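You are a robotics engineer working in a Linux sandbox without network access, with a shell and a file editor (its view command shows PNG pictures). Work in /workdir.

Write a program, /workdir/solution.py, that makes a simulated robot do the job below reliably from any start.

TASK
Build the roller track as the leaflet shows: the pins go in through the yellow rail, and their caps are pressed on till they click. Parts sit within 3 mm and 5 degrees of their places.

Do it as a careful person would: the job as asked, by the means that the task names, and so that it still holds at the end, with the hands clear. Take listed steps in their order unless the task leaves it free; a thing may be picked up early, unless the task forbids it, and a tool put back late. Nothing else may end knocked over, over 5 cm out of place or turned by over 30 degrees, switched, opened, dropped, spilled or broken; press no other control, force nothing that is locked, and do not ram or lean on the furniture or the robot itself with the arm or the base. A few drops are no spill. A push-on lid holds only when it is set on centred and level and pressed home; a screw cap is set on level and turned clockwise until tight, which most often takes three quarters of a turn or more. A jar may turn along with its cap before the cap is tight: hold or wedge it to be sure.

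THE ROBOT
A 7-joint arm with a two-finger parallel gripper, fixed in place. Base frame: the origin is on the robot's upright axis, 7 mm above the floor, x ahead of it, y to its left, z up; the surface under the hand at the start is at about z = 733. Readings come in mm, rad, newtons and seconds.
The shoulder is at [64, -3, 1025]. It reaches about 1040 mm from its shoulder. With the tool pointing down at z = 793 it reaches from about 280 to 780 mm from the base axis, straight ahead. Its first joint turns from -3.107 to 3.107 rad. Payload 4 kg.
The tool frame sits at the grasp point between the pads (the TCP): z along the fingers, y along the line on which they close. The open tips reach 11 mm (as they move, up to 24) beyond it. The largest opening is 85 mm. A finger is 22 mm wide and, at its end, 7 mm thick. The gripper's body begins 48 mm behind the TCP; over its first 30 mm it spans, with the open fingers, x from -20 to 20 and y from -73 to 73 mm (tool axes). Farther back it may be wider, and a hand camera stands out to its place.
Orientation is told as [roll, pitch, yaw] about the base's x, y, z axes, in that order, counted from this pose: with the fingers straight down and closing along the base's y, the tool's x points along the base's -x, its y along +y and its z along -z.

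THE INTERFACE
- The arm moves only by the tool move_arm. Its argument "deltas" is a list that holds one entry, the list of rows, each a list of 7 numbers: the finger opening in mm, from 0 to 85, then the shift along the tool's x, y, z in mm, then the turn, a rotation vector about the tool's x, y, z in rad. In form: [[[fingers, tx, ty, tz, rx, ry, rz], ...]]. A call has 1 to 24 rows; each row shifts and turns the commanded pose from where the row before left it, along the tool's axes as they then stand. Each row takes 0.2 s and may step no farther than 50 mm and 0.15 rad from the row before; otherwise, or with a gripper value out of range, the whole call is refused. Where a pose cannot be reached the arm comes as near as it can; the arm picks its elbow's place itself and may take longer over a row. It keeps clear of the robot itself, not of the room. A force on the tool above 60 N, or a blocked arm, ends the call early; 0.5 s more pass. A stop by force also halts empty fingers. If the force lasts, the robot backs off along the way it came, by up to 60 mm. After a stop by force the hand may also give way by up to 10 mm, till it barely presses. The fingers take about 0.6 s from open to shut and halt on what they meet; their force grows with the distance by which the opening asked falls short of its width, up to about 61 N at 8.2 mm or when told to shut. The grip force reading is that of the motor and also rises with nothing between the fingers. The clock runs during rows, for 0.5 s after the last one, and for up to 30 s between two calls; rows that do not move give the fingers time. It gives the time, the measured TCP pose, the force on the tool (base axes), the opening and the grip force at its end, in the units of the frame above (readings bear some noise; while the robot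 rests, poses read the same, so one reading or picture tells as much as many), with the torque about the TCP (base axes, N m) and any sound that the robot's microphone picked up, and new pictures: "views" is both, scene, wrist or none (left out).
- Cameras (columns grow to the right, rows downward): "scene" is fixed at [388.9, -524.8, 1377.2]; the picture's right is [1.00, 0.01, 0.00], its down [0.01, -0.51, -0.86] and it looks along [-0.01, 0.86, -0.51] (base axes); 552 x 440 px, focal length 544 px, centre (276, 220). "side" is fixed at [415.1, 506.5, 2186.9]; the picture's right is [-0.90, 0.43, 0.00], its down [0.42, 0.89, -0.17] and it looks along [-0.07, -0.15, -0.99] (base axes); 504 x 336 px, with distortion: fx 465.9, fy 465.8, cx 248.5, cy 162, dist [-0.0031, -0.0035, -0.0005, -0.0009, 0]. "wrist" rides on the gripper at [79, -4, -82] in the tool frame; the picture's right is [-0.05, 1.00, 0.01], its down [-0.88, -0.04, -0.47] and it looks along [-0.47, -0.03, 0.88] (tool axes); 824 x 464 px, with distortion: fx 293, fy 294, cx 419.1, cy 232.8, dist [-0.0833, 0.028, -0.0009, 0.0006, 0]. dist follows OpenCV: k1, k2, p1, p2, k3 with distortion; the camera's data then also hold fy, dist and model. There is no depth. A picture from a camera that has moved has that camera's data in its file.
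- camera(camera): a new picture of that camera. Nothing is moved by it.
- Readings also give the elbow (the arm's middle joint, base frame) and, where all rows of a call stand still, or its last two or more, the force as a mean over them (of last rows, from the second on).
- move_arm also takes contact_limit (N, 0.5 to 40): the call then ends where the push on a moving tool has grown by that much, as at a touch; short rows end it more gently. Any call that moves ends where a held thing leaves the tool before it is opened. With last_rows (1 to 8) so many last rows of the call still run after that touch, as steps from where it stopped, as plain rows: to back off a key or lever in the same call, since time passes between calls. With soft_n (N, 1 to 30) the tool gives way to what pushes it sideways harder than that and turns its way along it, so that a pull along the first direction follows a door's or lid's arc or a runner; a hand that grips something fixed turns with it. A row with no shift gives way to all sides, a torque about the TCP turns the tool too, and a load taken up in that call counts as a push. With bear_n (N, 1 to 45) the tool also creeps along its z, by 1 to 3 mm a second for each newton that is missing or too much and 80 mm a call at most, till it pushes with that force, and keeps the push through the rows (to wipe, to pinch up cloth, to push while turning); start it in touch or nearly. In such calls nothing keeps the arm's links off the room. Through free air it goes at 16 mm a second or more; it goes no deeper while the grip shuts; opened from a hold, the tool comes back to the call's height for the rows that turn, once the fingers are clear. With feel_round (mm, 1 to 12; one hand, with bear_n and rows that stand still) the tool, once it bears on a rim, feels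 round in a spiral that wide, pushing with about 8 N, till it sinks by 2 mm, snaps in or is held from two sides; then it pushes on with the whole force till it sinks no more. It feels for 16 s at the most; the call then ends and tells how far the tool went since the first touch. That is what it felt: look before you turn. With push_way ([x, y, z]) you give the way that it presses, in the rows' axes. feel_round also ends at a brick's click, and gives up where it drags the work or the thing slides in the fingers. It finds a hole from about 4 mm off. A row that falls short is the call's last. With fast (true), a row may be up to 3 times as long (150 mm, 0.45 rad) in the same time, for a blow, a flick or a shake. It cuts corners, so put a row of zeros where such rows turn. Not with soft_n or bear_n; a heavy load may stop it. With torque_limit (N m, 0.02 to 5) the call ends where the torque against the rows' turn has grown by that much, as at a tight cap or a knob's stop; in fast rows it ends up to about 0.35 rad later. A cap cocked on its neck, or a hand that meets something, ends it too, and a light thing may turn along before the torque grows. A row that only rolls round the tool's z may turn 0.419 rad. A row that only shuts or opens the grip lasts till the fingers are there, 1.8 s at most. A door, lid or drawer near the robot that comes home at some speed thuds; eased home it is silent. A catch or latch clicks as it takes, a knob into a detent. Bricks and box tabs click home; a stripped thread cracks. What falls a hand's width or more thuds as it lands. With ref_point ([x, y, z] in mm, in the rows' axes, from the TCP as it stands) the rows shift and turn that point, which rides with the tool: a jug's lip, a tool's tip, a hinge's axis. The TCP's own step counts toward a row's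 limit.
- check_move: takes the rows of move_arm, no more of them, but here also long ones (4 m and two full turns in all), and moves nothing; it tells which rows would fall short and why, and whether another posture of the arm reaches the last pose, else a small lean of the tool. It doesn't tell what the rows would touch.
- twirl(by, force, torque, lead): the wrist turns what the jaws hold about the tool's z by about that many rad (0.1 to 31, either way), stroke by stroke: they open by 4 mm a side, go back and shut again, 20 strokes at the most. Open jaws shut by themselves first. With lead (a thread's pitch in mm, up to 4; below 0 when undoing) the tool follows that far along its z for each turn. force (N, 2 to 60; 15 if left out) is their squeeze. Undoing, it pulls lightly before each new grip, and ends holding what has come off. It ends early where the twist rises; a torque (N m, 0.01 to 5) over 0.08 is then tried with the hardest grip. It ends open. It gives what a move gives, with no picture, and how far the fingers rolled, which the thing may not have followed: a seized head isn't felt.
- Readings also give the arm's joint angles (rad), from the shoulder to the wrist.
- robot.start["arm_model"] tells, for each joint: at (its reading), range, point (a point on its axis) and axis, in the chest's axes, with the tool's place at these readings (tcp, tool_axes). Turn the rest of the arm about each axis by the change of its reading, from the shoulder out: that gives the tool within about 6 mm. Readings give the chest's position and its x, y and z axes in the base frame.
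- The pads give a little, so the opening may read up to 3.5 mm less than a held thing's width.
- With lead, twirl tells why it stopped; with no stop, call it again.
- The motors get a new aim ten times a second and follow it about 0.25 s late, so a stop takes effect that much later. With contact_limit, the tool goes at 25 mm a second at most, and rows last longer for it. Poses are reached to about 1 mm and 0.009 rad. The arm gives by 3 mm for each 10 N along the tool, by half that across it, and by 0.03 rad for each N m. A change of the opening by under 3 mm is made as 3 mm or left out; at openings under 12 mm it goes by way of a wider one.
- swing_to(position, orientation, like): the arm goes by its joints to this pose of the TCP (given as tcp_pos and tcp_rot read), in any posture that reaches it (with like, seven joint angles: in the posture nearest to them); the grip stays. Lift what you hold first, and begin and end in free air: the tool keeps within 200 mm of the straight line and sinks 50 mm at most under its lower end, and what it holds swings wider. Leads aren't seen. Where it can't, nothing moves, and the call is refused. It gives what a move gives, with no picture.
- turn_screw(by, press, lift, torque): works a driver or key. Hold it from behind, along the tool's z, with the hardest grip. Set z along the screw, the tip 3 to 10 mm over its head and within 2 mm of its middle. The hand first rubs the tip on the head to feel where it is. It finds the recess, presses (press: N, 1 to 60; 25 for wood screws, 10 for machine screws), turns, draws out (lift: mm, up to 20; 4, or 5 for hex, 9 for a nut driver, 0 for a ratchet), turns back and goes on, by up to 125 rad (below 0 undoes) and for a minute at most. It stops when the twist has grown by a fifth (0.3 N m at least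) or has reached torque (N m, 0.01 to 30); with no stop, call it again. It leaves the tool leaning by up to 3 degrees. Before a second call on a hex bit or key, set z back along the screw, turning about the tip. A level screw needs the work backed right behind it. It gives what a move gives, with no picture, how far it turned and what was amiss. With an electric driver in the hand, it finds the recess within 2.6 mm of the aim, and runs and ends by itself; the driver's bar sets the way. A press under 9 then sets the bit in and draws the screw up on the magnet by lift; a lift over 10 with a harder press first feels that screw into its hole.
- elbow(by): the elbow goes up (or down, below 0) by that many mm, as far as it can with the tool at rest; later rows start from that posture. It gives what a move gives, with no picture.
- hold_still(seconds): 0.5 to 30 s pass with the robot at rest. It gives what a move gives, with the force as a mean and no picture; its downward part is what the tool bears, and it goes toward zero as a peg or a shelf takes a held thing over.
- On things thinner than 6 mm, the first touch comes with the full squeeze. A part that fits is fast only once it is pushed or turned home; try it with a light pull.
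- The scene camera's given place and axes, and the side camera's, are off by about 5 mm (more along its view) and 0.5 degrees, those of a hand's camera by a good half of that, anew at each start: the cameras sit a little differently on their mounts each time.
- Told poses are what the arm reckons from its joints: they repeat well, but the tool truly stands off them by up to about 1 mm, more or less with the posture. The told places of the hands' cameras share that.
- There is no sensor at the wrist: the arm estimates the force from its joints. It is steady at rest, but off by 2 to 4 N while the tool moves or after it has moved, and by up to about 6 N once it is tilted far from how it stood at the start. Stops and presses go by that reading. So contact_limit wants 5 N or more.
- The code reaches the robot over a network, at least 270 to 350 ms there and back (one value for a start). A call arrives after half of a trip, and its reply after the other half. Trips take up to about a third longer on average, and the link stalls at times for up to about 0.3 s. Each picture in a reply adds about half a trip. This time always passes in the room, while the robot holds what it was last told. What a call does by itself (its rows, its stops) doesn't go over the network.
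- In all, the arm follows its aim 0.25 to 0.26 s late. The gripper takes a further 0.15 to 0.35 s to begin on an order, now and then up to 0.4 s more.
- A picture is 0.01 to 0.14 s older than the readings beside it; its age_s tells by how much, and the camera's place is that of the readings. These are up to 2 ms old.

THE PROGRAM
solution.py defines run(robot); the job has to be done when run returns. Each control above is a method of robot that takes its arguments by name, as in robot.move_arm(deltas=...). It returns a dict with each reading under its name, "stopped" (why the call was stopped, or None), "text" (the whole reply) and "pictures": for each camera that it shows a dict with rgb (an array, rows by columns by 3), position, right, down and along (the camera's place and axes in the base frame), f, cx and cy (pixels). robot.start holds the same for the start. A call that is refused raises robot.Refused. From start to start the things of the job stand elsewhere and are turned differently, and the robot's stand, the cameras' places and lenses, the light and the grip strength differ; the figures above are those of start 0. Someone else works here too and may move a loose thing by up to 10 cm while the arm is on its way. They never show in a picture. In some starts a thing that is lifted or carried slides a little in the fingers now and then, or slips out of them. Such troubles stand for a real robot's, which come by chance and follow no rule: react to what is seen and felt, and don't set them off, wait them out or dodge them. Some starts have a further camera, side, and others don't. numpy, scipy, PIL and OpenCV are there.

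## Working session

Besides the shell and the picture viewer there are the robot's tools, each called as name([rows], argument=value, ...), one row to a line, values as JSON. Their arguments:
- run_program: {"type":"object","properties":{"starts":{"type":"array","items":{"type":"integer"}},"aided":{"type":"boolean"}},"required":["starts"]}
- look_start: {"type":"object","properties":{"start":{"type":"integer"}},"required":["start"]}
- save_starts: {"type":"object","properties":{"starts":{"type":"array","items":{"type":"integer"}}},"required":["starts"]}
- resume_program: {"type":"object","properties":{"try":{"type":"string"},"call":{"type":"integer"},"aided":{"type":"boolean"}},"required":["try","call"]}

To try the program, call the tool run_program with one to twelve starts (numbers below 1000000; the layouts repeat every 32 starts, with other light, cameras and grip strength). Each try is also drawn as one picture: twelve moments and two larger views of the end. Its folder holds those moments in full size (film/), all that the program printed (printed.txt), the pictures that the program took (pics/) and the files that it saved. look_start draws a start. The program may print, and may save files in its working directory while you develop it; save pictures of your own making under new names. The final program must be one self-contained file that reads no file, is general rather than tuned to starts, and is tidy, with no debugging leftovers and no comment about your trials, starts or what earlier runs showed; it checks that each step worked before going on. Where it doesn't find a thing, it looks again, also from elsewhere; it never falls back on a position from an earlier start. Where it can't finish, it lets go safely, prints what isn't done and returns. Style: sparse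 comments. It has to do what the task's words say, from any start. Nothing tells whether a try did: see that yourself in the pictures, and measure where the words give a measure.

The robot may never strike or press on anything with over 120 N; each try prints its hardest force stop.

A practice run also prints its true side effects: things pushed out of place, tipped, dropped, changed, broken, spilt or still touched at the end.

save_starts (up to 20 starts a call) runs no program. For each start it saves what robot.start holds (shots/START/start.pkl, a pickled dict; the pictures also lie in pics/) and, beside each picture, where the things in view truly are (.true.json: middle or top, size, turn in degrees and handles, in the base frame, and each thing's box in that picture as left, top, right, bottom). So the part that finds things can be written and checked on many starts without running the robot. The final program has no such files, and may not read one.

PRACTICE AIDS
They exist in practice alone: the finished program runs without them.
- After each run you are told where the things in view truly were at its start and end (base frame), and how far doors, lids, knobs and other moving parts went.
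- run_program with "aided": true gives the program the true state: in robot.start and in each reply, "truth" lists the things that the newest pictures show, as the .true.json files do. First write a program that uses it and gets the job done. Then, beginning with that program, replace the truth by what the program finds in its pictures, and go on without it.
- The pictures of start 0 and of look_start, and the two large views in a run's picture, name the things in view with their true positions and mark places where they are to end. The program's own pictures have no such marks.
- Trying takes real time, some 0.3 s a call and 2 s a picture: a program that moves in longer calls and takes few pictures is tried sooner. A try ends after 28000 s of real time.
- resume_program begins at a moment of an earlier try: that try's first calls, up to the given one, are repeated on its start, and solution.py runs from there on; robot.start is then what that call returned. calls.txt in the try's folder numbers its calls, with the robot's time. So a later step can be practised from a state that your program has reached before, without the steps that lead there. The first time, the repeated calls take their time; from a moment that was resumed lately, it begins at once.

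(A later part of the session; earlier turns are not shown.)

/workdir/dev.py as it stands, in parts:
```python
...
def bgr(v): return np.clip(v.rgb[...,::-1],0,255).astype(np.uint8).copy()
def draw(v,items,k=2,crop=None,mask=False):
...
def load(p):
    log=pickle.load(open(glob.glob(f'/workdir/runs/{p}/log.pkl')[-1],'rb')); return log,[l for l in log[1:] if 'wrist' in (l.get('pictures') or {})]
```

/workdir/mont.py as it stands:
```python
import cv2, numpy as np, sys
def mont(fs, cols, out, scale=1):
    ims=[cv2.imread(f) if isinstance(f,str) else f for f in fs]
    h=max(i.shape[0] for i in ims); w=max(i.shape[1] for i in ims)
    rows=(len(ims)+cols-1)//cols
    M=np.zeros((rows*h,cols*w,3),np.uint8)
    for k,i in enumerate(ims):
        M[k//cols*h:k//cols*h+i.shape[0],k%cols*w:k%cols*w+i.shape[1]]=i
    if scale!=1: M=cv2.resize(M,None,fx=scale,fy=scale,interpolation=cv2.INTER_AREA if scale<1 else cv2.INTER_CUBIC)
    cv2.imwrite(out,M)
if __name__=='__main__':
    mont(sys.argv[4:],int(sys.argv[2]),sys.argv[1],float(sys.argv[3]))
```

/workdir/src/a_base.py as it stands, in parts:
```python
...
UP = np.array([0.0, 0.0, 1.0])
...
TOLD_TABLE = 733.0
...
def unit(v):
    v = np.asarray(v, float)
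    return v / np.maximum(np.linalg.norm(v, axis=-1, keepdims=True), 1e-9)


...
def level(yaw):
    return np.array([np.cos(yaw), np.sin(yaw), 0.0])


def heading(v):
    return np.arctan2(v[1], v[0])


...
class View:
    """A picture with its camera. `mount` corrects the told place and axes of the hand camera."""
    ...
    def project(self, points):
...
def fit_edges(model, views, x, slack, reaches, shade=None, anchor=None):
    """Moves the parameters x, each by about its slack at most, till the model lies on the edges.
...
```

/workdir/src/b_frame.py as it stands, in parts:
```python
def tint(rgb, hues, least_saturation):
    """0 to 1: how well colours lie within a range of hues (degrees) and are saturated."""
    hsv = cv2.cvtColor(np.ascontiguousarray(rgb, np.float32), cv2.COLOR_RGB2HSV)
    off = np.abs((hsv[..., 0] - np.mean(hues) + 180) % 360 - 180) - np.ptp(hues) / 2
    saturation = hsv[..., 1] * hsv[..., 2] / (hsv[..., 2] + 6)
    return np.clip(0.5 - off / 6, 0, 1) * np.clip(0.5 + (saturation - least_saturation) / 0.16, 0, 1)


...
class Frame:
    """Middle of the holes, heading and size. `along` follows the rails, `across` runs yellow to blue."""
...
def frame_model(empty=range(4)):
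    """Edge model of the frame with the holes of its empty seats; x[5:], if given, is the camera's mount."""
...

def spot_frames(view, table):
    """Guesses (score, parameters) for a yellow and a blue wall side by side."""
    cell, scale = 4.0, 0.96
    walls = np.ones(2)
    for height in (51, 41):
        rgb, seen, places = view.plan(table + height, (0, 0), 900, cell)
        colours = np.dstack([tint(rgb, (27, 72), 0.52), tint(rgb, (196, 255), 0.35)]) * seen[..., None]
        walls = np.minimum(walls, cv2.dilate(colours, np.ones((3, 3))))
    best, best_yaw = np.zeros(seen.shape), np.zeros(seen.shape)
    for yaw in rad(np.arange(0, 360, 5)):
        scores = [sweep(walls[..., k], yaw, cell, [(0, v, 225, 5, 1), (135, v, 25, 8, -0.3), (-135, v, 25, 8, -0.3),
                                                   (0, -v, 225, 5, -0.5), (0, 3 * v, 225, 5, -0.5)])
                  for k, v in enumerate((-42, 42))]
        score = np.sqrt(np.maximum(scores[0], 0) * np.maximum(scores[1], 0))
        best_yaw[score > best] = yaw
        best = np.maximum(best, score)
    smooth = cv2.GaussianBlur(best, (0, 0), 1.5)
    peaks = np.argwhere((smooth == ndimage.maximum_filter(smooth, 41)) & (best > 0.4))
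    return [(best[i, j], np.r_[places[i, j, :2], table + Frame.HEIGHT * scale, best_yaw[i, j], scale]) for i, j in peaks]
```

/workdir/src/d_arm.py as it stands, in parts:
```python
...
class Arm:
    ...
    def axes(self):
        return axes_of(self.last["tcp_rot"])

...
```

run_program(starts=[34,41,47,50,54,56,58,62,60,51], aided=true)

```text
start 34: the program ran to its end; ended at 84 s after 29 calls; force stops 0; side effects: none; picture: runs/015_start34/film.png
truly, at the start (base frame, mm): roller middle [411.0, -454.0, 779.0], turned 103.0 degrees; axle pin middle [691.0, 114.0, 772.0], turned -95.0 degrees; roller middle [424.0, -512.0, 779.0], turned 103.0 degrees; axle pin middle [733.0, 89.0, 772.0], turned -89.0 degrees; roller middle [437.0, -569.0, 779.0], turned 103.0 degrees; axle pin middle [775.0, 64.0, 772.0], turned -109.0 degrees; roller middle [450.0, -626.0, 779.0], turned -77.0 degrees; axle pin middle [818.0, 39.0, 772.0], turned -101.0 degrees; axle cap middle [683.0, -139.0, 780.0], turned -45.0 degrees; axle cap middle [717.0, -176.0, 780.0], turned -45.0 degrees; axle cap middle [751.0, -213.0, 780.0], turned 71.0 degrees; axle cap middle [785.0, -250.0, 780.0], turned -49.0 degrees; pin board middle [758.0, 84.0, 757.0], turned -121.0 degrees; cap board middle [734.0, -194.0, 760.0], turned -138.0 degrees
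truly, at the end (base frame, mm): roller middle [411.0, -454.0, 779.0], turned 103.0 degrees; axle pin middle [691.0, 114.0, 772.0], turned -95.0 degrees; roller middle [424.0, -512.0, 779.0], turned 103.0 degrees; axle pin middle [733.0, 89.0, 772.0], turned -89.0 degrees; roller middle [437.0, -569.0, 779.0], turned 103.0 degrees; axle pin middle [775.0, 64.0, 772.0], turned -109.0 degrees; roller middle [450.0, -626.0, 779.0], turned -77.0 degrees; axle pin middle [818.0, 39.0, 772.0], turned -101.0 degrees; axle cap middle [683.0, -139.0, 780.0], turned -45.0 degrees; axle cap middle [717.0, -176.0, 780.0], turned -45.0 degrees; axle cap middle [751.0, -213.0, 780.0], turned 71.0 degrees; axle cap middle [785.0, -250.0, 780.0], turned -49.0 degrees; cap board middle [734.0, -194.0, 760.0], turned -138.0 degrees; leaflet middle [902.0, -370.0, 877.0], turned -130.0 degrees; pin board middle [758.0, 84.0, 757.0], turned -121.0 degrees
calls 30 pics 28 time 83.7 cpu 2

start 41: the program ran to its end; ended at 83 s after 30 calls; force stops 0; side effects: none; picture: runs/015_start41/film.png
truly, at the start (base frame, mm): roller middle [729.0, 63.0, 775.0], turned -146.0 degrees; axle pin middle [389.0, 453.0, 768.0], turned -54.0 degrees; roller middle [778.0, 97.0, 775.0], turned 40.0 degrees; axle pin middle [432.0, 478.0, 768.0], turned -64.0 degrees; roller middle [827.0, 130.0, 775.0], turned -146.0 degrees; axle pin middle [474.0, 504.0, 768.0], turned -54.0 degrees; roller middle [877.0, 163.0, 775.0], turned 36.0 degrees; axle pin middle [517.0, 529.0, 768.0], turned -64.0 degrees; axle cap middle [489.0, 320.0, 772.0], turned -26.0 degrees; axle cap middle [529.0, 353.0, 772.0], turned -16.0 degrees; axle cap middle [569.0, 386.0, 772.0],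 turned -86.0 degrees; axle cap middle [609.0, 419.0, 772.0], turned -76.0 degrees; pin board middle [449.0, 498.0, 752.0], turned -59.0 degrees; cap board middle [549.0, 370.0, 753.0], turned -51.0 degrees
truly, at the end (base frame, mm): roller middle [729.0, 63.0, 775.0], turned -146.0 degrees; axle pin middle [389.0, 453.0, 768.0], turned -54.0 degrees; roller middle [778.0, 97.0, 775.0], turned 40.0 degrees; axle pin middle [432.0, 478.0, 768.0], turned -64.0 degrees; roller middle [827.0, 130.0, 775.0], turned -146.0 degrees; axle pin middle [474.0, 504.0, 768.0], turned -54.0 degrees; roller middle [877.0, 163.0, 775.0], turned 36.0 degrees; axle pin middle [517.0, 529.0, 768.0], turned -64.0 degrees; axle cap middle [489.0, 320.0, 772.0], turned -26.0 degrees; axle cap middle [529.0, 353.0, 772.0], turned -16.0 degrees; axle cap middle [569.0, 386.0, 772.0], turned -86.0 degrees; axle cap middle [609.0, 419.0, 772.0], turned -76.0 degrees; cap board middle [549.0, 370.0, 753.0], turned -51.0 degrees; pin board middle [449.0, 498.0, 752.0], turned -59.0 degrees; roller board middle [803.0, 113.0, 754.0], turned -56.0 degrees; leaflet middle [916.0, 437.0, 876.0], turned -51.0 degrees
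calls 31 pics 28 time 82.4 cpu 2

start 47: the program ran to its end; ended at 85 s after 30 calls; force stops 0; side effects: none; picture: runs/015_start47/film.png
truly, at the start (base frame, mm): roller middle [647.0, 109.0, 775.0], turned 150.0 degrees; axle pin middle [175.0, 563.0, 768.0], turned -66.0 degrees; roller middle [679.0, 159.0, 775.0], turned 57.0 degrees; axle pin middle [220.0, 584.0, 768.0], turned -66.0 degrees; roller middle [711.0, 209.0, 775.0], turned -123.0 degrees; axle pin middle [265.0, 604.0, 768.0], turned -66.0 degrees; roller middle [743.0, 259.0, 775.0], turned 57.0 degrees; axle pin middle [311.0, 625.0, 768.0], turned -66.0 degrees; axle cap middle [205.0, 394.0, 773.0], turned 13.0 degrees; axle cap middle [255.0, 405.0, 773.0], turned 13.0 degrees; axle cap middle [305.0, 416.0, 773.0], turned -100.0 degrees; axle cap middle [355.0, 427.0, 773.0], turned 13.0 degrees; cap board middle [280.0, 411.0, 754.0], turned -77.0 degrees; roller board middle [695.0, 184.0, 754.0], turned -33.0 degrees
truly, at the end (base frame, mm): roller middle [647.0, 109.0, 775.0], turned 150.0 degrees; axle pin middle [175.0, 563.0, 768.0], turned -66.0 degrees; roller middle [679.0, 159.0, 775.0], turned 57.0 degrees; axle pin middle [220.0, 584.0, 768.0], turned -66.0 degrees; roller middle [711.0, 209.0, 775.0], turned -123.0 degrees; axle pin middle [265.0, 604.0, 768.0], turned -66.0 degrees; roller middle [743.0, 259.0, 775.0], turned 57.0 degrees; axle pin middle [311.0, 625.0, 768.0], turned -66.0 degrees; axle cap middle [205.0, 394.0, 773.0], turned 13.0 degrees; axle cap middle [255.0, 405.0, 773.0], turned 13.0 degrees; axle cap middle [305.0, 416.0, 773.0], turned -100.0 degrees; axle cap middle [355.0, 427.0, 773.0], turned 13.0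 degrees; cap board middle [280.0, 411.0, 754.0], turned -77.0 degrees; pin board middle [240.0, 601.0, 752.0], turned -66.0 degrees; leaflet middle [644.0, 590.0, 867.0], turned -62.0 degrees
calls 31 pics 28 time 84.5 cpu 2

start 50: the program ran to its end; ended at 83 s after 28 calls; force stops 0; side effects: none; picture: runs/015_start50/film.png
truly, at the start (base frame, mm): roller middle [177.0, 332.0, 785.0], turned -124.0 degrees; axle pin middle [697.0, -53.0, 771.0], turned -176.0 degrees; roller middle [215.0, 379.0, 785.0], turned -126.0 degrees; axle pin middle [695.0, 14.0, 778.0], turned -50.0 degrees; roller middle [254.0, 426.0, 785.0], turned 47.0 degrees; axle pin middle [691.0, 65.0, 778.0], turned 57.0 degrees; roller middle [293.0, 473.0, 785.0], turned 51.0 degrees; axle pin middle [687.0, 115.0, 778.0], turned 3.0 degrees; axle cap middle [373.0, 372.0, 783.0], turned 124.0 degrees; axle cap middle [400.0, 413.0, 783.0], turned 126.0 degrees; axle cap middle [426.0, 453.0, 783.0], turned 125.0 degrees; axle cap middle [452.0, 494.0, 783.0], turned 112.0 degrees; roller board middle [235.0, 403.0, 764.0], turned -39.0 degrees; cap board middle [413.0, 433.0, 763.0], turned -33.0 degrees
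truly, at the end (base frame, mm): roller middle [177.0, 332.0, 785.0], turned -124.0 degrees; axle pin middle [697.0, -53.0, 771.0], turned -176.0 degrees; roller middle [215.0, 379.0, 785.0], turned -126.0 degrees; axle pin middle [695.0, 14.0, 778.0], turned -50.0 degrees; roller middle [254.0, 426.0, 785.0], turned 47.0 degrees; axle pin middle [691.0, 65.0, 778.0], turned 57.0 degrees; roller middle [293.0, 473.0, 785.0], turned 51.0 degrees; axle pin middle [687.0, 115.0, 778.0], turned 3.0 degrees; axle cap middle [373.0, 372.0, 783.0], turned 124.0 degrees; axle cap middle [400.0, 413.0, 783.0], turned 126.0 degrees; axle cap middle [426.0, 453.0, 783.0], turned 125.0 degrees; axle cap middle [452.0, 494.0, 783.0], turned 112.0 degrees; cap board middle [413.0, 433.0, 763.0], turned -33.0 degrees; roller board middle [235.0, 403.0, 764.0], turned -39.0 degrees; leaflet middle [788.0, 381.0, 888.0], turned -53.0 degrees
calls 29 pics 28 time 82.5 cpu 2

start 54: the program ran to its end; ended at 83 s after 29 calls; force stops 0; side effects: none; picture: runs/015_start54/film.png
truly, at the start (base frame, mm): roller middle [221.0, 642.0, 767.0], turned 54.0 degrees; axle pin middle [623.0, 151.0, 760.0], turned -35.0 degrees; roller middle [258.0, 691.0, 767.0], turned 54.0 degrees; axle pin middle [653.0, 193.0, 760.0], turned -35.0 degrees; roller middle [295.0, 740.0, 767.0], turned -125.0 degrees; axle pin middle [682.0, 236.0, 760.0], turned -35.0 degrees; roller middle [332.0, 789.0, 767.0], turned 54.0 degrees; axle pin middle [711.0, 278.0, 760.0], turned -35.0 degrees; axle cap middle [291.0, 427.0, 765.0], turned 148.0 degrees; axle cap middle [310.0, 470.0, 765.0], turned 145.0 degrees; axle cap middle [328.0, 513.0, 765.0], turned 168.0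 degrees; axle cap middle [347.0, 556.0, 765.0], turned 137.0 degrees; cap board middle [319.0, 492.0, 745.0], turned -24.0 degrees; roller board middle [277.0, 715.0, 746.0], turned -37.0 degrees
truly, at the end (base frame, mm): roller middle [221.0, 642.0, 767.0], turned 54.0 degrees; axle pin middle [623.0, 151.0, 760.0], turned -35.0 degrees; roller middle [258.0, 691.0, 767.0], turned 54.0 degrees; axle pin middle [653.0, 193.0, 760.0], turned -35.0 degrees; roller middle [295.0, 740.0, 767.0], turned -125.0 degrees; axle pin middle [682.0, 236.0, 760.0], turned -35.0 degrees; roller middle [332.0, 789.0, 767.0], turned 54.0 degrees; axle pin middle [711.0, 278.0, 760.0], turned -35.0 degrees; axle cap middle [291.0, 427.0, 765.0], turned 148.0 degrees; axle cap middle [310.0, 470.0, 765.0], turned 145.0 degrees; axle cap middle [328.0, 513.0, 765.0], turned 168.0 degrees; axle cap middle [347.0, 556.0, 765.0], turned 137.0 degrees; cap board middle [319.0, 492.0, 745.0], turned -24.0 degrees; roller board middle [277.0, 715.0, 746.0], turned -37.0 degrees; leaflet middle [601.0, 634.0, 861.0], turned -49.0 degrees; pin board middle [661.0, 219.0, 744.0], turned -35.0 degrees
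calls 30 pics 28 time 82.5 cpu 2

start 56: the program ran to its end; ended at 83 s after 29 calls; force stops 0; side effects: none; picture: runs/015_start56/film.png
truly, at the start (base frame, mm): roller middle [658.0, 164.0, 767.0], turned 32.0 degrees; axle pin middle [239.0, 568.0, 760.0], turned 149.0 degrees; roller middle [609.0, 133.0, 767.0], turned 32.0 degrees; axle pin middle [194.0, 512.0, 753.0], turned -34.0 degrees; roller middle [559.0, 102.0, 767.0], turned 32.0 degrees; axle pin middle [172.0, 474.0, 753.0], turned -38.0 degrees; roller middle [510.0, 71.0, 767.0], turned -153.0 degrees; axle pin middle [157.0, 447.0, 760.0], turned 149.0 degrees; axle cap middle [301.0, 348.0, 767.0], turned 162.0 degrees; axle cap middle [317.0, 396.0, 767.0], turned -57.0 degrees; axle cap middle [333.0, 444.0, 767.0], turned -71.0 degrees; axle cap middle [349.0, 493.0, 767.0], turned -43.0 degrees; roller board middle [584.0, 118.0, 746.0], turned 122.0 degrees
truly, at the end (base frame, mm): roller middle [658.0, 164.0, 767.0], turned 32.0 degrees; axle pin middle [239.0, 568.0, 760.0], turned 149.0 degrees; roller middle [609.0, 133.0, 767.0], turned 32.0 degrees; axle pin middle [194.0, 512.0, 753.0], turned -34.0 degrees; roller middle [559.0, 102.0, 767.0], turned 32.0 degrees; axle pin middle [172.0, 474.0, 753.0], turned -38.0 degrees; roller middle [510.0, 71.0, 767.0], turned -153.0 degrees; axle pin middle [157.0, 447.0, 760.0], turned 149.0 degrees; axle cap middle [301.0, 348.0, 767.0], turned 162.0 degrees; axle cap middle [317.0, 396.0, 767.0], turned -57.0 degrees; axle cap middle [333.0, 444.0, 767.0], turned -71.0 degrees; axle cap middle [349.0, 493.0, 767.0], turned -43.0 degrees; cap board middle [325.0, 420.0, 747.0], turned -18.0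 degrees; pin board middle [204.0, 503.0, 744.0], turned 146.0 degrees; leaflet middle [710.0, 444.0, 865.0], turned -58.0 degrees; roller board middle [584.0, 118.0, 746.0], turned 122.0 degrees
calls 30 pics 28 time 82.8 cpu 2

start 58: the program ran to its end; ended at 87 s after 29 calls; force stops 0; side effects: none; picture: runs/015_start58/film.png
truly, at the start (base frame, mm): roller middle [379.0, 448.0, 776.0], turned 28.0 degrees; axle pin middle [639.0, -46.0, 769.0], turned -99.0 degrees; roller middle [428.0, 482.0, 776.0], turned -139.0 degrees; axle pin middle [691.0, -55.0, 769.0], turned 32.0 degrees; roller middle [478.0, 517.0, 776.0], turned 35.0 degrees; axle pin middle [739.0, -33.0, 769.0], turned -93.0 degrees; roller middle [527.0, 551.0, 776.0], turned -139.0 degrees; axle pin middle [789.0, -26.0, 769.0], turned -66.0 degrees; axle cap middle [348.0, 211.0, 775.0], turned 146.0 degrees; axle cap middle [376.0, 251.0, 775.0], turned 146.0 degrees; axle cap middle [403.0, 291.0, 775.0], turned 146.0 degrees; axle cap middle [431.0, 331.0, 775.0], turned 146.0 degrees
truly, at the end (base frame, mm): roller middle [379.0, 448.0, 776.0], turned 28.0 degrees; axle pin middle [639.0, -46.0, 769.0], turned -99.0 degrees; roller middle [428.0, 482.0, 776.0], turned -139.0 degrees; axle pin middle [691.0, -55.0, 769.0], turned 32.0 degrees; roller middle [478.0, 517.0, 776.0], turned 35.0 degrees; axle pin middle [739.0, -33.0, 769.0], turned -93.0 degrees; roller middle [527.0, 551.0, 776.0], turned -139.0 degrees; axle pin middle [789.0, -26.0, 769.0], turned -66.0 degrees; axle cap middle [348.0, 211.0, 775.0], turned 146.0 degrees; axle cap middle [376.0, 251.0, 775.0], turned 146.0 degrees; axle cap middle [403.0, 291.0, 775.0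], turned 146.0 degrees; axle cap middle [431.0, 331.0, 775.0], turned 146.0 degrees; cap board middle [390.0, 271.0, 755.0], turned -34.0 degrees; roller board middle [453.0, 500.0, 755.0], turned -55.0 degrees; leaflet middle [795.0, 341.0, 866.0], turned -43.0 degrees
calls 30 pics 28 time 86.2 cpu 2

start 62: the program ran to its end; ended at 85 s after 29 calls; force stops 0; side effects: none; picture: runs/015_start62/film.png
truly, at the start (base frame, mm): roller middle [158.0, 537.0, 777.0], turned 69.0 degrees; axle pin middle [648.0, 266.0, 771.0], turned -75.0 degrees; roller middle [178.0, 592.0, 777.0], turned 69.0 degrees; axle pin middle [688.0, 307.0, 770.0], turned -91.0 degrees; roller middle [199.0, 648.0, 777.0], turned 68.0 degrees; axle pin middle [736.0, 321.0, 770.0], turned -58.0 degrees; roller middle [220.0, 703.0, 777.0], turned 69.0 degrees; axle pin middle [784.0, 334.0, 770.0], turned -58.0 degrees; axle cap middle [296.0, 508.0, 775.0], turned -108.0 degrees; axle cap middle [308.0, 552.0, 775.0], turned -108.0 degrees; axle cap middle [319.0, 596.0, 776.0], turned 20.0 degrees; axle cap middle [331.0, 640.0, 775.0], turned -108.0 degrees; pin board middle [710.0, 321.0, 755.0], turned -74.0 degrees; cap board middle [313.0, 574.0, 756.0], turned -15.0 degrees
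truly, at the end (base frame, mm): roller middle [158.0, 537.0, 777.0], turned 69.0 degrees; axle pin middle [648.0, 266.0, 771.0], turned -75.0 degrees; roller middle [178.0, 592.0, 777.0], turned 69.0 degrees; axle pin middle [688.0, 307.0, 770.0], turned -91.0 degrees; roller middle [199.0, 648.0, 777.0], turned 68.0 degrees; axle pin middle [736.0, 321.0, 770.0], turned -58.0 degrees; roller middle [220.0, 703.0, 777.0], turned 69.0 degrees; axle pin middle [784.0, 334.0, 770.0], turned -58.0 degrees; axle cap middle [296.0, 508.0, 775.0], turned -108.0 degrees; axle cap middle [308.0, 552.0, 775.0], turned -108.0 degrees; axle cap middle [319.0, 596.0, 776.0], turned 20.0 degrees; axle cap middle [331.0, 640.0, 775.0], turned -108.0 degrees; cap board middle [313.0, 574.0, 756.0], turned -15.0 degrees; roller board middle [189.0, 620.0, 757.0], turned -20.0 degrees; leaflet middle [591.0, 760.0, 869.0], turned -21.0 degrees
calls 30 pics 28 time 84.3 cpu 2

start 60: the program ran to its end; ended at 86 s after 30 calls; force stops 0; side effects: none; picture: runs/015_start60/film.png
truly, at the start (base frame, mm): roller middle [206.0, 533.0, 770.0], turned 80.0 degrees; axle pin middle [682.0, 265.0, 763.0], turned -46.0 degrees; roller middle [216.0, 591.0, 770.0], turned 81.0 degrees; axle pin middle [717.0, 300.0, 763.0], turned -46.0 degrees; roller middle [226.0, 649.0, 770.0], turned 78.0 degrees; axle pin middle [753.0, 334.0, 763.0], turned -46.0 degrees; roller middle [236.0, 708.0, 770.0], turned 80.0 degrees; axle pin middle [788.0, 369.0, 763.0], turned -46.0 degrees; axle cap middle [292.0, 462.0, 770.0], turned 28.0 degrees; axle cap middle [330.0, 496.0, 770.0], turned 40.0 degrees; axle cap middle [368.0, 530.0, 770.0], turned 40.0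 degrees; axle cap middle [406.0, 563.0, 770.0], turned 40.0 degrees; cap board middle [348.0, 513.0, 750.0], turned -48.0 degrees; pin board middle [730.0, 323.0, 748.0], turned -46.0 degrees
truly, at the end (base frame, mm): roller middle [206.0, 533.0, 770.0], turned 80.0 degrees; axle pin middle [682.0, 265.0, 763.0], turned -46.0 degrees; roller middle [216.0, 591.0, 770.0], turned 81.0 degrees; axle pin middle [717.0, 300.0, 763.0], turned -46.0 degrees; roller middle [226.0, 649.0, 770.0], turned 78.0 degrees; axle pin middle [753.0, 334.0, 763.0], turned -46.0 degrees; roller middle [236.0, 708.0, 770.0], turned 80.0 degrees; axle pin middle [788.0, 369.0, 763.0], turned -46.0 degrees; axle cap middle [292.0, 462.0, 770.0], turned 28.0 degrees; axle cap middle [330.0, 496.0, 770.0], turned 40.0 degrees; axle cap middle [368.0, 530.0, 770.0], turned 40.0 degrees; axle cap middle [406.0, 563.0, 770.0], turned 40.0 degrees; cap board middle [348.0, 513.0, 750.0], turned -48.0 degrees; roller board middle [221.0, 620.0, 749.0], turned -10.0 degrees; leaflet middle [571.0, 754.0, 862.0], turned -18.0 degrees; pin board middle [730.0, 323.0, 748.0], turned -46.0 degrees
calls 31 pics 28 time 85.4 cpu 2

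start 51: the program ran to its end; ended at 88 s after 31 calls; force stops 0; side effects: none; picture: runs/015_start51/film.png
truly, at the start (base frame, mm): roller middle [711.0, 18.0, 769.0], turned -25.0 degrees; axle pin middle [261.0, 421.0, 762.0], turned 4.0 degrees; roller middle [739.0, 68.0, 769.0], turned -119.0 degrees; axle pin middle [308.0, 433.0, 762.0], turned 4.0 degrees; roller middle [767.0, 118.0, 769.0], turned -119.0 degrees; axle pin middle [355.0, 444.0, 762.0], turned 5.0 degrees; roller middle [795.0, 168.0, 769.0], turned -26.0 degrees; axle pin middle [401.0, 456.0, 762.0], turned 4.0 degrees; axle cap middle [436.0, 343.0, 769.0], turned 19.0 degrees; axle cap middle [482.0, 360.0, 769.0], turned 18.0 degrees; axle cap middle [528.0, 377.0, 769.0], turned 38.0 degrees; axle cap middle [574.0, 393.0, 769.0], turned 18.0 degrees
truly, at the end (base frame, mm): roller middle [711.0, 18.0, 769.0], turned -25.0 degrees; axle pin middle [261.0, 421.0, 762.0], turned 4.0 degrees; roller middle [739.0, 68.0, 769.0], turned -119.0 degrees; axle pin middle [308.0, 433.0, 762.0], turned 4.0 degrees; roller middle [767.0, 118.0, 769.0], turned -119.0 degrees; axle pin middle [355.0, 444.0, 762.0], turned 5.0 degrees; roller middle [795.0, 168.0, 769.0], turned -26.0 degrees; axle pin middle [401.0, 456.0, 762.0], turned 4.0 degrees; axle cap middle [436.0, 343.0, 769.0], turned 19.0 degrees; axle cap middle [482.0, 360.0, 769.0], turned 18.0 degrees; axle cap middle [528.0, 377.0, 769.0], turned 38.0 degrees; axle cap middle [574.0, 393.0, 769.0], turned 18.0 degrees; cap board middle [505.0, 368.0, 750.0], turned -70.0 degrees; pin board middle [329.0, 446.0, 747.0], turned -76.0 degrees; leaflet middle [847.0, 314.0, 860.0], turned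 -45.0 degrees; roller board middle [753.0, 93.0, 749.0], turned -29.0 degrees
calls 32 pics 28 time 87.7 cpu 2
```

```bash
cd /workdir && cat > t6.py <<'EOF'
from dev import *
cal={}
for p in sorted(glob.glob('runs/015_*')):
    p=p[5:]
    log,R=load(p); V=[View(r) for r in R]
    t=time.time()
    x=max(spot_frames(V[3],TOLD_TABLE),key=lambda g:g[0])[1]
    M=frame_model()
    x,s0,n=fit_edges(M,[V[2],V[3]],x,[10,10,15,.08,.04],[14,14,10,10,7,5,4])
    x=np.r_[x,np.zeros(6)]
    x,s,n=fit_edges(M,V[2:11],x,[5,5,5,.03,.04,3,3,3,.006,.006,.006],[12,9,6,4,3,2,2,1.5]);print(p,x[:3],round(x[4],4),x[5:8],np.degrees(x[[3,8,9,10]]),round(s0,2),round(s,2),n,'table',round(Frame(x).table,1))
    cal[p]=x
pickle.dump(cal,open('cal.pkl','wb'))
EOF
python3 t6.py; python3 - <<'EOF'
import sys; sys.path.insert(0,'/workdir')
from dev import *
ims=[]
for p,idx in (('015_start56',(17,18)),('015_start50',(17,20)),('015_start34',(21,24)),('015_start54',(13,14))):
    log,R=load(p)
    ims+=[bgr(View(R[i]))[:,130:700] for i in idx]
mont(ims,3,'/workdir/v/a.png')
EOF
```

```text
015_start34 [ 571.42 -219.94  788.5 ] 0.9433 [-0.9   2.54 -2.36] [316.29  -0.09   0.08  -0.04] 0.46 0.85 1424 table 745.1
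015_start41 [615.59 227.92 783.97] 0.9571 [ 0.91  0.7  -1.9 ] [40.48 -0.19 -0.32 -0.  ] 0.62 0.94 1243 table 739.9
015_start47 [451.85 345.72 784.85] 0.9598 [ 1.52 -0.3   2.  ] [46.77 -0.    0.06 -0.16] 0.86 0.88 1160 table 740.7
015_start50 [457.38 202.17 790.12] 0.9268 [ 0.5  -3.74  6.68] [41.27 -0.32  0.1  -0.23] 0.66 0.39 1260 table 747.5
015_start51 [552.78 157.16 778.21] 0.9241 [ 1.28 -0.72 -3.72] [41.12 -0.26 -0.04 -0.1 ] 0.86 0.95 1264 table 735.7
015_start54 [451.98 398.59 777.67] 0.9928 [-0.74  0.33  2.  ] [46.57 -0.1  -0.03 -0.12] 0.92 0.92 1241 table 732.0
015_start56 [471.63 288.25 778.23] 0.9349 [-0.96 -1.28 -0.62] [42.22 -0.07  0.2   0.05] 0.5 0.62 1303 table 735.2
015_start58 [560.55 216.89 787.88] 0.9676 [ 1.31  0.91 -0.88] [43.18 -0.29 -0.08  0.14] 0.46 0.68 1262 table 743.4
015_start60 [500.53 445.48 779.57] 0.9532 [1.57 0.85 0.72] [51.79  0.01 -0.05  0.13] 0.88 0.93 1266 table 735.7
015_start62 [453.2  450.18 785.83] 0.9564 [ 0.88 -0.22 -0.64] [50.6   0.03  0.07 -0.13] 0.95 0.92 1216 table 741.8
```

View /workdir/v/a.png

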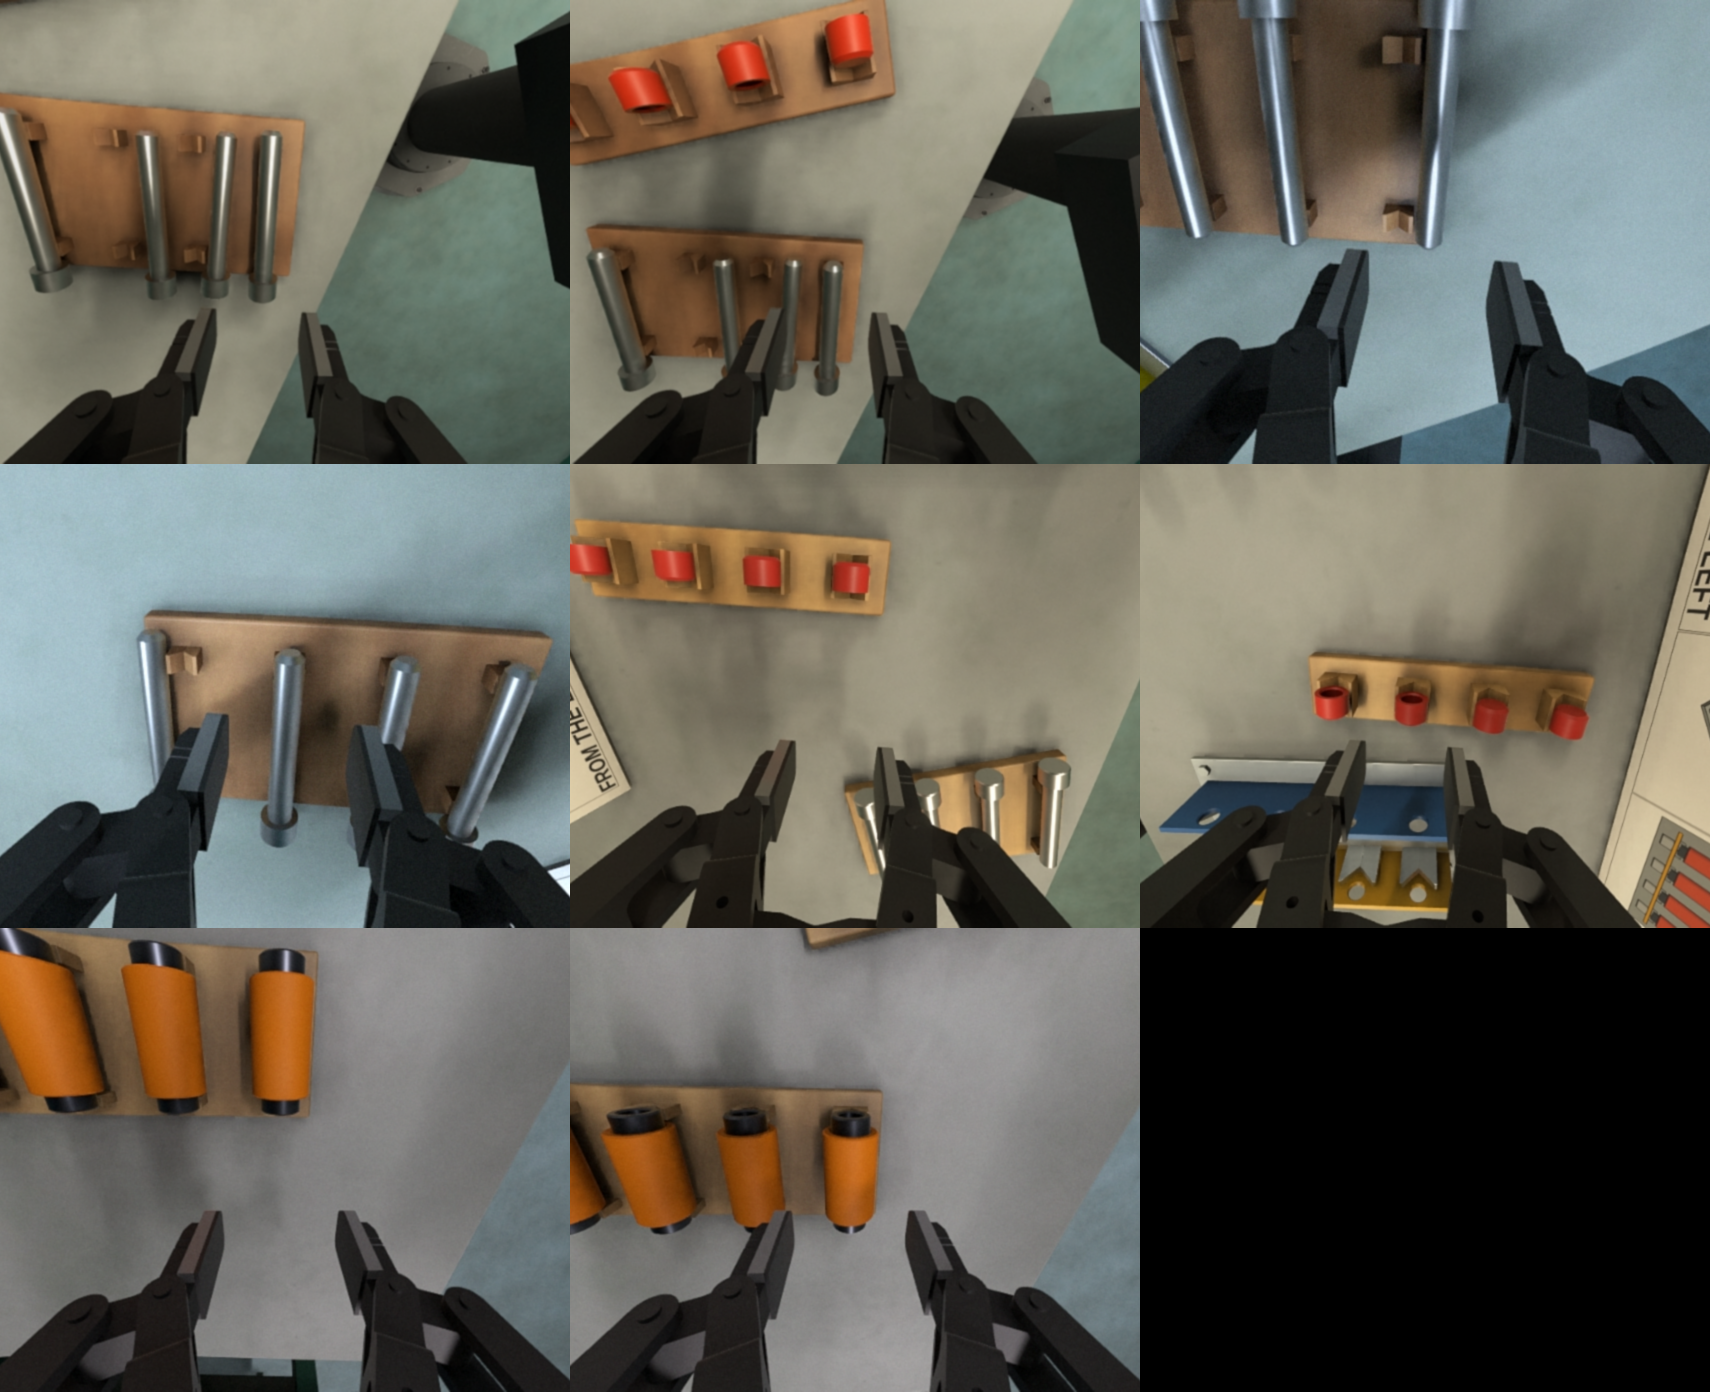

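```bash
cd /workdir && python3 - <<'EOF'
s=open('src/b_frame.py').read()
s=s.replace('''def spot_frames(''','''def rail_colours(rgb):
    return np.stack([tint(rgb, (27, 72), 0.52), tint(rgb, (196, 255), 0.38)], -1)


def fit_frame(views, x, slack):
    """Fits the frame by the rails' colours first and by all edges last."""
    rough = fit_edges(frame_model(), views, x, slack, [16, 14, 12, 9, 7, 5, 4],
                      shade=lambda rgb: 60 * rail_colours(rgb).max(-1))[0]
    return fit_edges(frame_model(), views, rough, slack, [3, 2.5, 2, 2, 1.5], anchor=x)


def spot_frames(''')
s=s.replace("colours = np.dstack([tint(rgb, (27, 72), 0.52), tint(rgb, (196, 255), 0.35)]) * seen[..., None]\n        walls = np.minimum(walls, cv2.dilate(colours, np.ones((3, 3))))","walls = np.minimum(walls, cv2.dilate(rail_colours(rgb) * seen[..., None], np.ones((3, 3))))")
open('src/b_frame.py','w').write(s)
EOF
cat > t6.py <<'EOF'
from dev import *
cal={}
for p in sorted(glob.glob('runs/015_*')):
    p=p[5:]
    log,R=load(p); V=[View(r) for r in R]
    t=time.time()
    x=max(spot_frames(V[3],TOLD_TABLE),key=lambda g:g[0])[1]
    x,s0,n=fit_frame([V[3]],x,[10,10,15,.08,0])
    x=np.r_[x,np.zeros(6)]
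    x,s,n=fit_frame(V[2:11],x,[5,5,8,.03,.04,3,3,3,.006,.006,.006]);print(p,x[:3],round(x[4],4),x[5:8],np.degrees(x[[3,8,9,10]]),round(s0,2),round(s,2),n,'table',round(Frame(x).table,1))
    cal[p]=x
    print('    ',np.array([Frame(x).axes@(fit_edges(frame_model(),[v],x,[5,5,5,.05]+[0]*7,[2,1.5])[0][:3]-x[:3]) for v in V[3:10]]).round(1).tolist())
pickle.dump(cal,open('cal.pkl','wb'))
EOF
python3 t6.py
```

```text
015_start34 [ 571.42 -219.94  788.47] 0.9429 [-0.91  2.53 -2.26] [316.28  -0.09   0.08  -0.04] 0.92 0.86 1424 table 745.1
     [[-0.0, -0.0, -0.1], [0.1, -0.1, -0.2], [0.2, -0.6, -0.2], [-0.0, -0.0, -0.4], [-0.1, -0.2, -0.6], [-0.1, -0.2, 0.3], [0.1, -0.0, 0.3]]
015_start41 [615.59 227.92 783.98] 0.9571 [ 0.92  0.72 -1.9 ] [40.48 -0.19 -0.32 -0.  ] 0.96 0.94 1243 table 740.0
     [[0.1, -0.2, -0.2], [0.0, 0.1, -0.0], [0.0, -0.0, 0.1], [-0.2, -0.0, -0.1], [-0.3, -0.1, -0.0], [0.2, 0.0, 0.2], [0.1, -0.1, -0.0]]
015_start47 [451.85 345.72 784.83] 0.96 [ 1.54 -0.33  1.98] [46.75 -0.01  0.05 -0.14] 0.95 0.88 1160 table 740.7
     [[-0.0, -0.1, -0.1], [0.0, 0.0, 0.1], [-0.2, 0.0, -0.2], [-0.0, 0.1, -0.8], [0.0, 0.1, 0.0], [-0.0, -0.2, 0.1], [0.1, 0.0, 0.0]]
015_start50 [467.56 204.09 794.22] 0.9785 [3.05 2.22 4.27] [41.1  -0.08  0.03 -0.1 ] 0.47 0.91 1203 table 749.2
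     [[0.4, -0.0, 0.1], [-0.1, -0.2, -0.2], [-0.0, -0.0, 0.1], [-0.0, 0.0, -0.1], [0.2, 0.0, 0.0], [-0.2, 0.1, 0.1], [0.1, -0.1, 0.2]]
015_start51 [552.79 157.16 778.2 ] 0.9242 [ 1.27 -0.74 -3.75] [41.12 -0.26 -0.04 -0.1 ] 0.97 0.95 1264 table 735.7
     [[-0.0, -0.0, 0.2], [0.1, 0.1, 0.0], [-0.3, 0.1, -0.1], [-0.2, 0.0, -0.1], [-0.2, 0.0, 0.2], [-0.0, 0.0, -0.0], [-0.2, -0.1, 0.1]]
015_start54 [451.98 398.59 777.67] 0.9928 [-0.74  0.34  1.99] [46.57 -0.1  -0.03 -0.13] 0.97 0.92 1241 table 732.0
     [[-0.1, -0.3, -0.2], [-0.1, -0.1, -0.2], [-0.1, -0.1, -0.2], [0.2, -0.0, -0.1], [0.2, -0.3, 0.6], [-0.0, -0.1, 0.3], [0.1, -0.1, 0.0]]
015_start56 [471.49 291.37 776.  ] 0.9341 [ 1.73 -4.16  0.39] [42.1  -0.05  0.1   0.17] 0.95 0.92 1297 table 733.0
     [[0.1, 0.2, 0.5], [-0.0, 0.3, 0.2], [0.1, -0.0, 0.2], [-0.1, 0.1, 0.1], [-0.0, 0.3, -0.6], [-0.1, 0.2, -0.1], [-0.1, 0.1, -0.3]]
015_start58 [557.57 217.44 785.47] 0.9687 [-1.54 -2.34  0.08] [43.37 -0.33  0.08 -0.04] 0.98 0.93 1270 table 740.9
     [[-0.1, 0.0, 0.3], [0.1, 0.2, -0.1], [-0.1, -0.0, 0.2], [0.1, 0.1, -0.1], [0.0, 0.1, -0.3], [-0.0, 0.1, 0.0], [-0.1, 0.0, -0.1]]
015_start60 [500.53 445.48 779.58] 0.9533 [1.56 0.85 0.71] [51.79  0.01 -0.05  0.12] 0.96 0.93 1266 table 735.7
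     [[0.1, -0.0, 0.1], [-0.1, -0.2, -0.1], [0.1, -0.0, -0.1], [0.1, -0.1, 0.2], [-0.1, 0.0, 0.0], [0.2, -0.4, 0.2], [0.1, -0.1, 0.1]]
015_start62 [453.2  450.18 785.83] 0.9564 [ 0.89 -0.22 -0.63] [50.6   0.03  0.07 -0.13] 0.98 0.91 1216 table 741.8
     [[0.3, -0.1, 0.0], [-0.1, 0.0, -0.0], [0.0, -0.0, -0.1], [0.0, -0.1, -0.6], [-0.0, -0.2, 0.2], [-0.1, -0.6, 0.5], [0.3, 0.2, -0.2]]
```

```bash
cd /workdir && cat > src/c_parts.py <<'EOF'


# ---------------------------------------------------------------- the parts

class Kind:
    """A turned part. Its profile (place on the axis, radius) ends at the end that leads when it is fitted."""

    def __init__(self, name, profile, creases, rest, opening):
        self.name, self.rest, self.opening = name, rest, opening
        self.profile = np.array(profile, float)
        self.half, self.radius = self.profile.max(0)
        normals = unit(np.diff(self.profile, axis=0))[:, ::-1] * [-1, 1]
        self.rings = np.array([(s, r, a, *normals[i - 1], *normals[i], i in creases)
                               for i, (s, r) in enumerate(self.profile) if r > 0
                               for a in np.linspace(0, 2 * np.pi, int(2.4 * r), endpoint=False)]).T
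        self.sides = np.array([(s, r) for (s0, r), (s1, r1) in zip(self.profile, self.profile[1:]) if r == r1 and s1 > s0
                               for s in np.linspace(s0 + 1.5, s1 - 1.5, int(2 * np.sqrt(s1 - s0)))]).T
        self.solids = [(s0, s1, r) for (s0, r), (s1, r1) in zip(self.profile, self.profile[1:]) if r == r1 and s1 > s0]

    def model(self, x, view, full):
        """Edge model for x = middle, heading, slope, scale."""
        part = Part(self, x)
        eye = (view.eye - part.middle) / part.scale
        toward = unit(eye - (eye @ part.axis) * part.axis)
        axes = np.array([part.axis, toward, np.cross(part.axis, toward)])
        eye = axes @ eye
        grazing = np.arccos(np.minimum(self.sides[1] / max(eye[1], 1e-6), 1))
        s, r = np.hstack([self.rings[:2], self.sides, self.sides])
        a = np.r_[self.rings[2], grazing, -grazing]
        local = np.c_[s, r * np.cos(a), r * np.sin(a)]
        points = part.middle + part.scale * local @ axes
        if not full:
            return points
        rays, n = unit(eye - local), self.rings.shape[1]
        outward = rays[:n, 1] * np.cos(a[:n]) + rays[:n, 2] * np.sin(a[:n])
        one, other = (self.rings[k] * rays[:n, 0] + self.rings[k + 1] * outward for k in (3, 5))
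        crease = (self.rings[7] > 0) & (np.minimum(one, other) > 0.15)
        shown = np.r_[(one * other < 0) | crease, grazing > 0, grazing > 0]
        for distance in (0.7, 2, 4, 7, 11, 16):
            ahead = local + distance * rays
            for s0, s1, radius in self.solids:
                shown &= ~((ahead[:, 0] > s0) & (ahead[:, 0] < s1) & (np.hypot(*ahead[:, 1:].T) < radius - 0.01))
        tangents = np.c_[0 * a, -np.sin(a), np.cos(a)]
        tangents[n:] = 1, 0, 0
        return points, tangents @ axes, shown & (np.abs((tangents * rays).sum(1)) < 0.92)


ROLLER = Kind("roller", [(-40, 0), (-40, 12), (-30, 12), (-30, 17), (30, 17), (30, 12), (40, 12), (40, 0)],
              creases=(2, 5), rest=36, opening=52)
PIN = Kind("pin", [(-60, 0), (-60, 11), (-44, 11), (-44, 7), (57, 7), (60, 4.5), (60, 0)],
           creases=(1,), rest=29, opening=36)
CAP = Kind("cap", [(-8, 0), (-8, 11), (8, 11), (8, 7.5), (-4, 7.5), (-4, 0)], creases=(3,), rest=35, opening=36)


class Part:
    def __init__(self, kind, x, support=0.0):
        self.kind, self.x, self.support = kind, np.array(x, float), support
        self.middle, self.yaw, self.slope, self.scale = self.x[:3], *self.x[3:]
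        self.axis = level(self.yaw) * np.cos(self.slope) + UP * np.sin(self.slope)

    def at(self, along):
        return self.middle + along * self.scale * self.axis
EOF
cat >> dev.py <<'EOF'
def truth(log):
    T={}
    for l in log:
        for t in l.get('truth',[]): T[t['name'],tuple(t['centre'])]=t
    return list(T.values())
NAMES={'roller':'roller','pin':'axle pin','cap':'axle cap'}
def dataset():
    cal=pickle.load(open('/workdir/cal.pkl','rb'))
    for p,x in cal.items():
        log,R=load(p); yield p,log,[View(r,mount=x[5:]) for r in R],Frame(x)
EOF
cat > t7.py <<'EOF'
from dev import *
ims=[]
for p,log,V,F in dataset():
    if p[-2:] not in('41','54','60','51'): continue
    T=truth(log)
    for kind,i0 in ((ROLLER,13),(PIN,17),(CAP,21)):
        P=np.array([t['centre'] for t in T if t['name']==NAMES[kind.name]]); P=P[np.argsort(P@F.along)]
        yaw=heading(P[-1]-P[0]); vs=V[i0:i0+4]
        r=[fit_edges(kind.model,vs,np.r_[P[1],yaw+d,0,F.scale],[3,3,3,.1,.03,0],[6,4,3,2,2,1.5]) for d in (np.pi/2,-np.pi/2)]
        x,s,n=max(r,key=lambda a:a[1])
        print(p,kind.name,x[:3]-P[1],np.degrees([x[3]-yaw,x[4]]),[round(a[1],2) for a in r],n)
        if p[-2:] in('41','60'):
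          for v in (vs[1],vs[3]):
            if kind is PIN:
                ims+=[draw(v,[(kind.model,x)],5,(v.project(Part(kind,x).at(e)),27,27)) for e in(-50,55)]
            else: ims.append(draw(v,[(kind.model,x)],5 if kind is CAP else 3,(v.project(x[:3]+(0 if kind is CAP else 25*v.tool[:,0])),)+((27,27) if kind is CAP else (45,45))))
mont(ims,6,'v/a.png')
EOF
python3 t7.py
```

```text
015_start41 roller [ 0.54  0.08 -1.73] [89.93 -0.04] [np.float32(0.64), np.float32(0.64)] 371
015_start41 pin [-0.46  0.45 -1.95] [90.24 -0.58] [np.float32(0.77), np.float32(0.5)] 304
015_start41 cap [-0.2   0.65  0.27] [-91.12  -0.79] [np.float32(0.57), np.float32(0.62)] 170
015_start51 roller [ 0.38 -0.7  -0.76] [90.07  0.95] [np.float32(0.66), np.float32(0.66)] 358
015_start51 pin [ 0.32 -0.58  0.25] [89.91  0.22] [np.float32(0.7), np.float32(0.43)] 306
015_start51 cap [ 0.14 -0.49  0.43] [90.13  0.77] [np.float32(0.65), np.float32(0.64)] 170
015_start54 roller [-0.33  0.11  0.65] [90.36  0.79] [np.float32(0.54), np.float32(0.54)] 390
015_start54 pin [-0.63  0.76  1.04] [90.21  0.58] [np.float32(0.68), np.float32(0.47)] 308
015_start54 cap [-0.48  0.15  1.12] [-89.58   0.41] [np.float32(0.51), np.float32(0.52)] 170
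015_start60 roller [-0.86  0.92 -0.52] [90.53  0.81] [np.float32(0.61), np.float32(0.6)] 397
015_start60 pin [-0.01  1.17 -0.89] [89.83 -0.66] [np.float32(0.62), np.float32(0.42)] 300
015_start60 cap [-0.97  0.43  0.89] [90.25  0.15] [np.float32(0.68), np.float32(0.63)] 170
```

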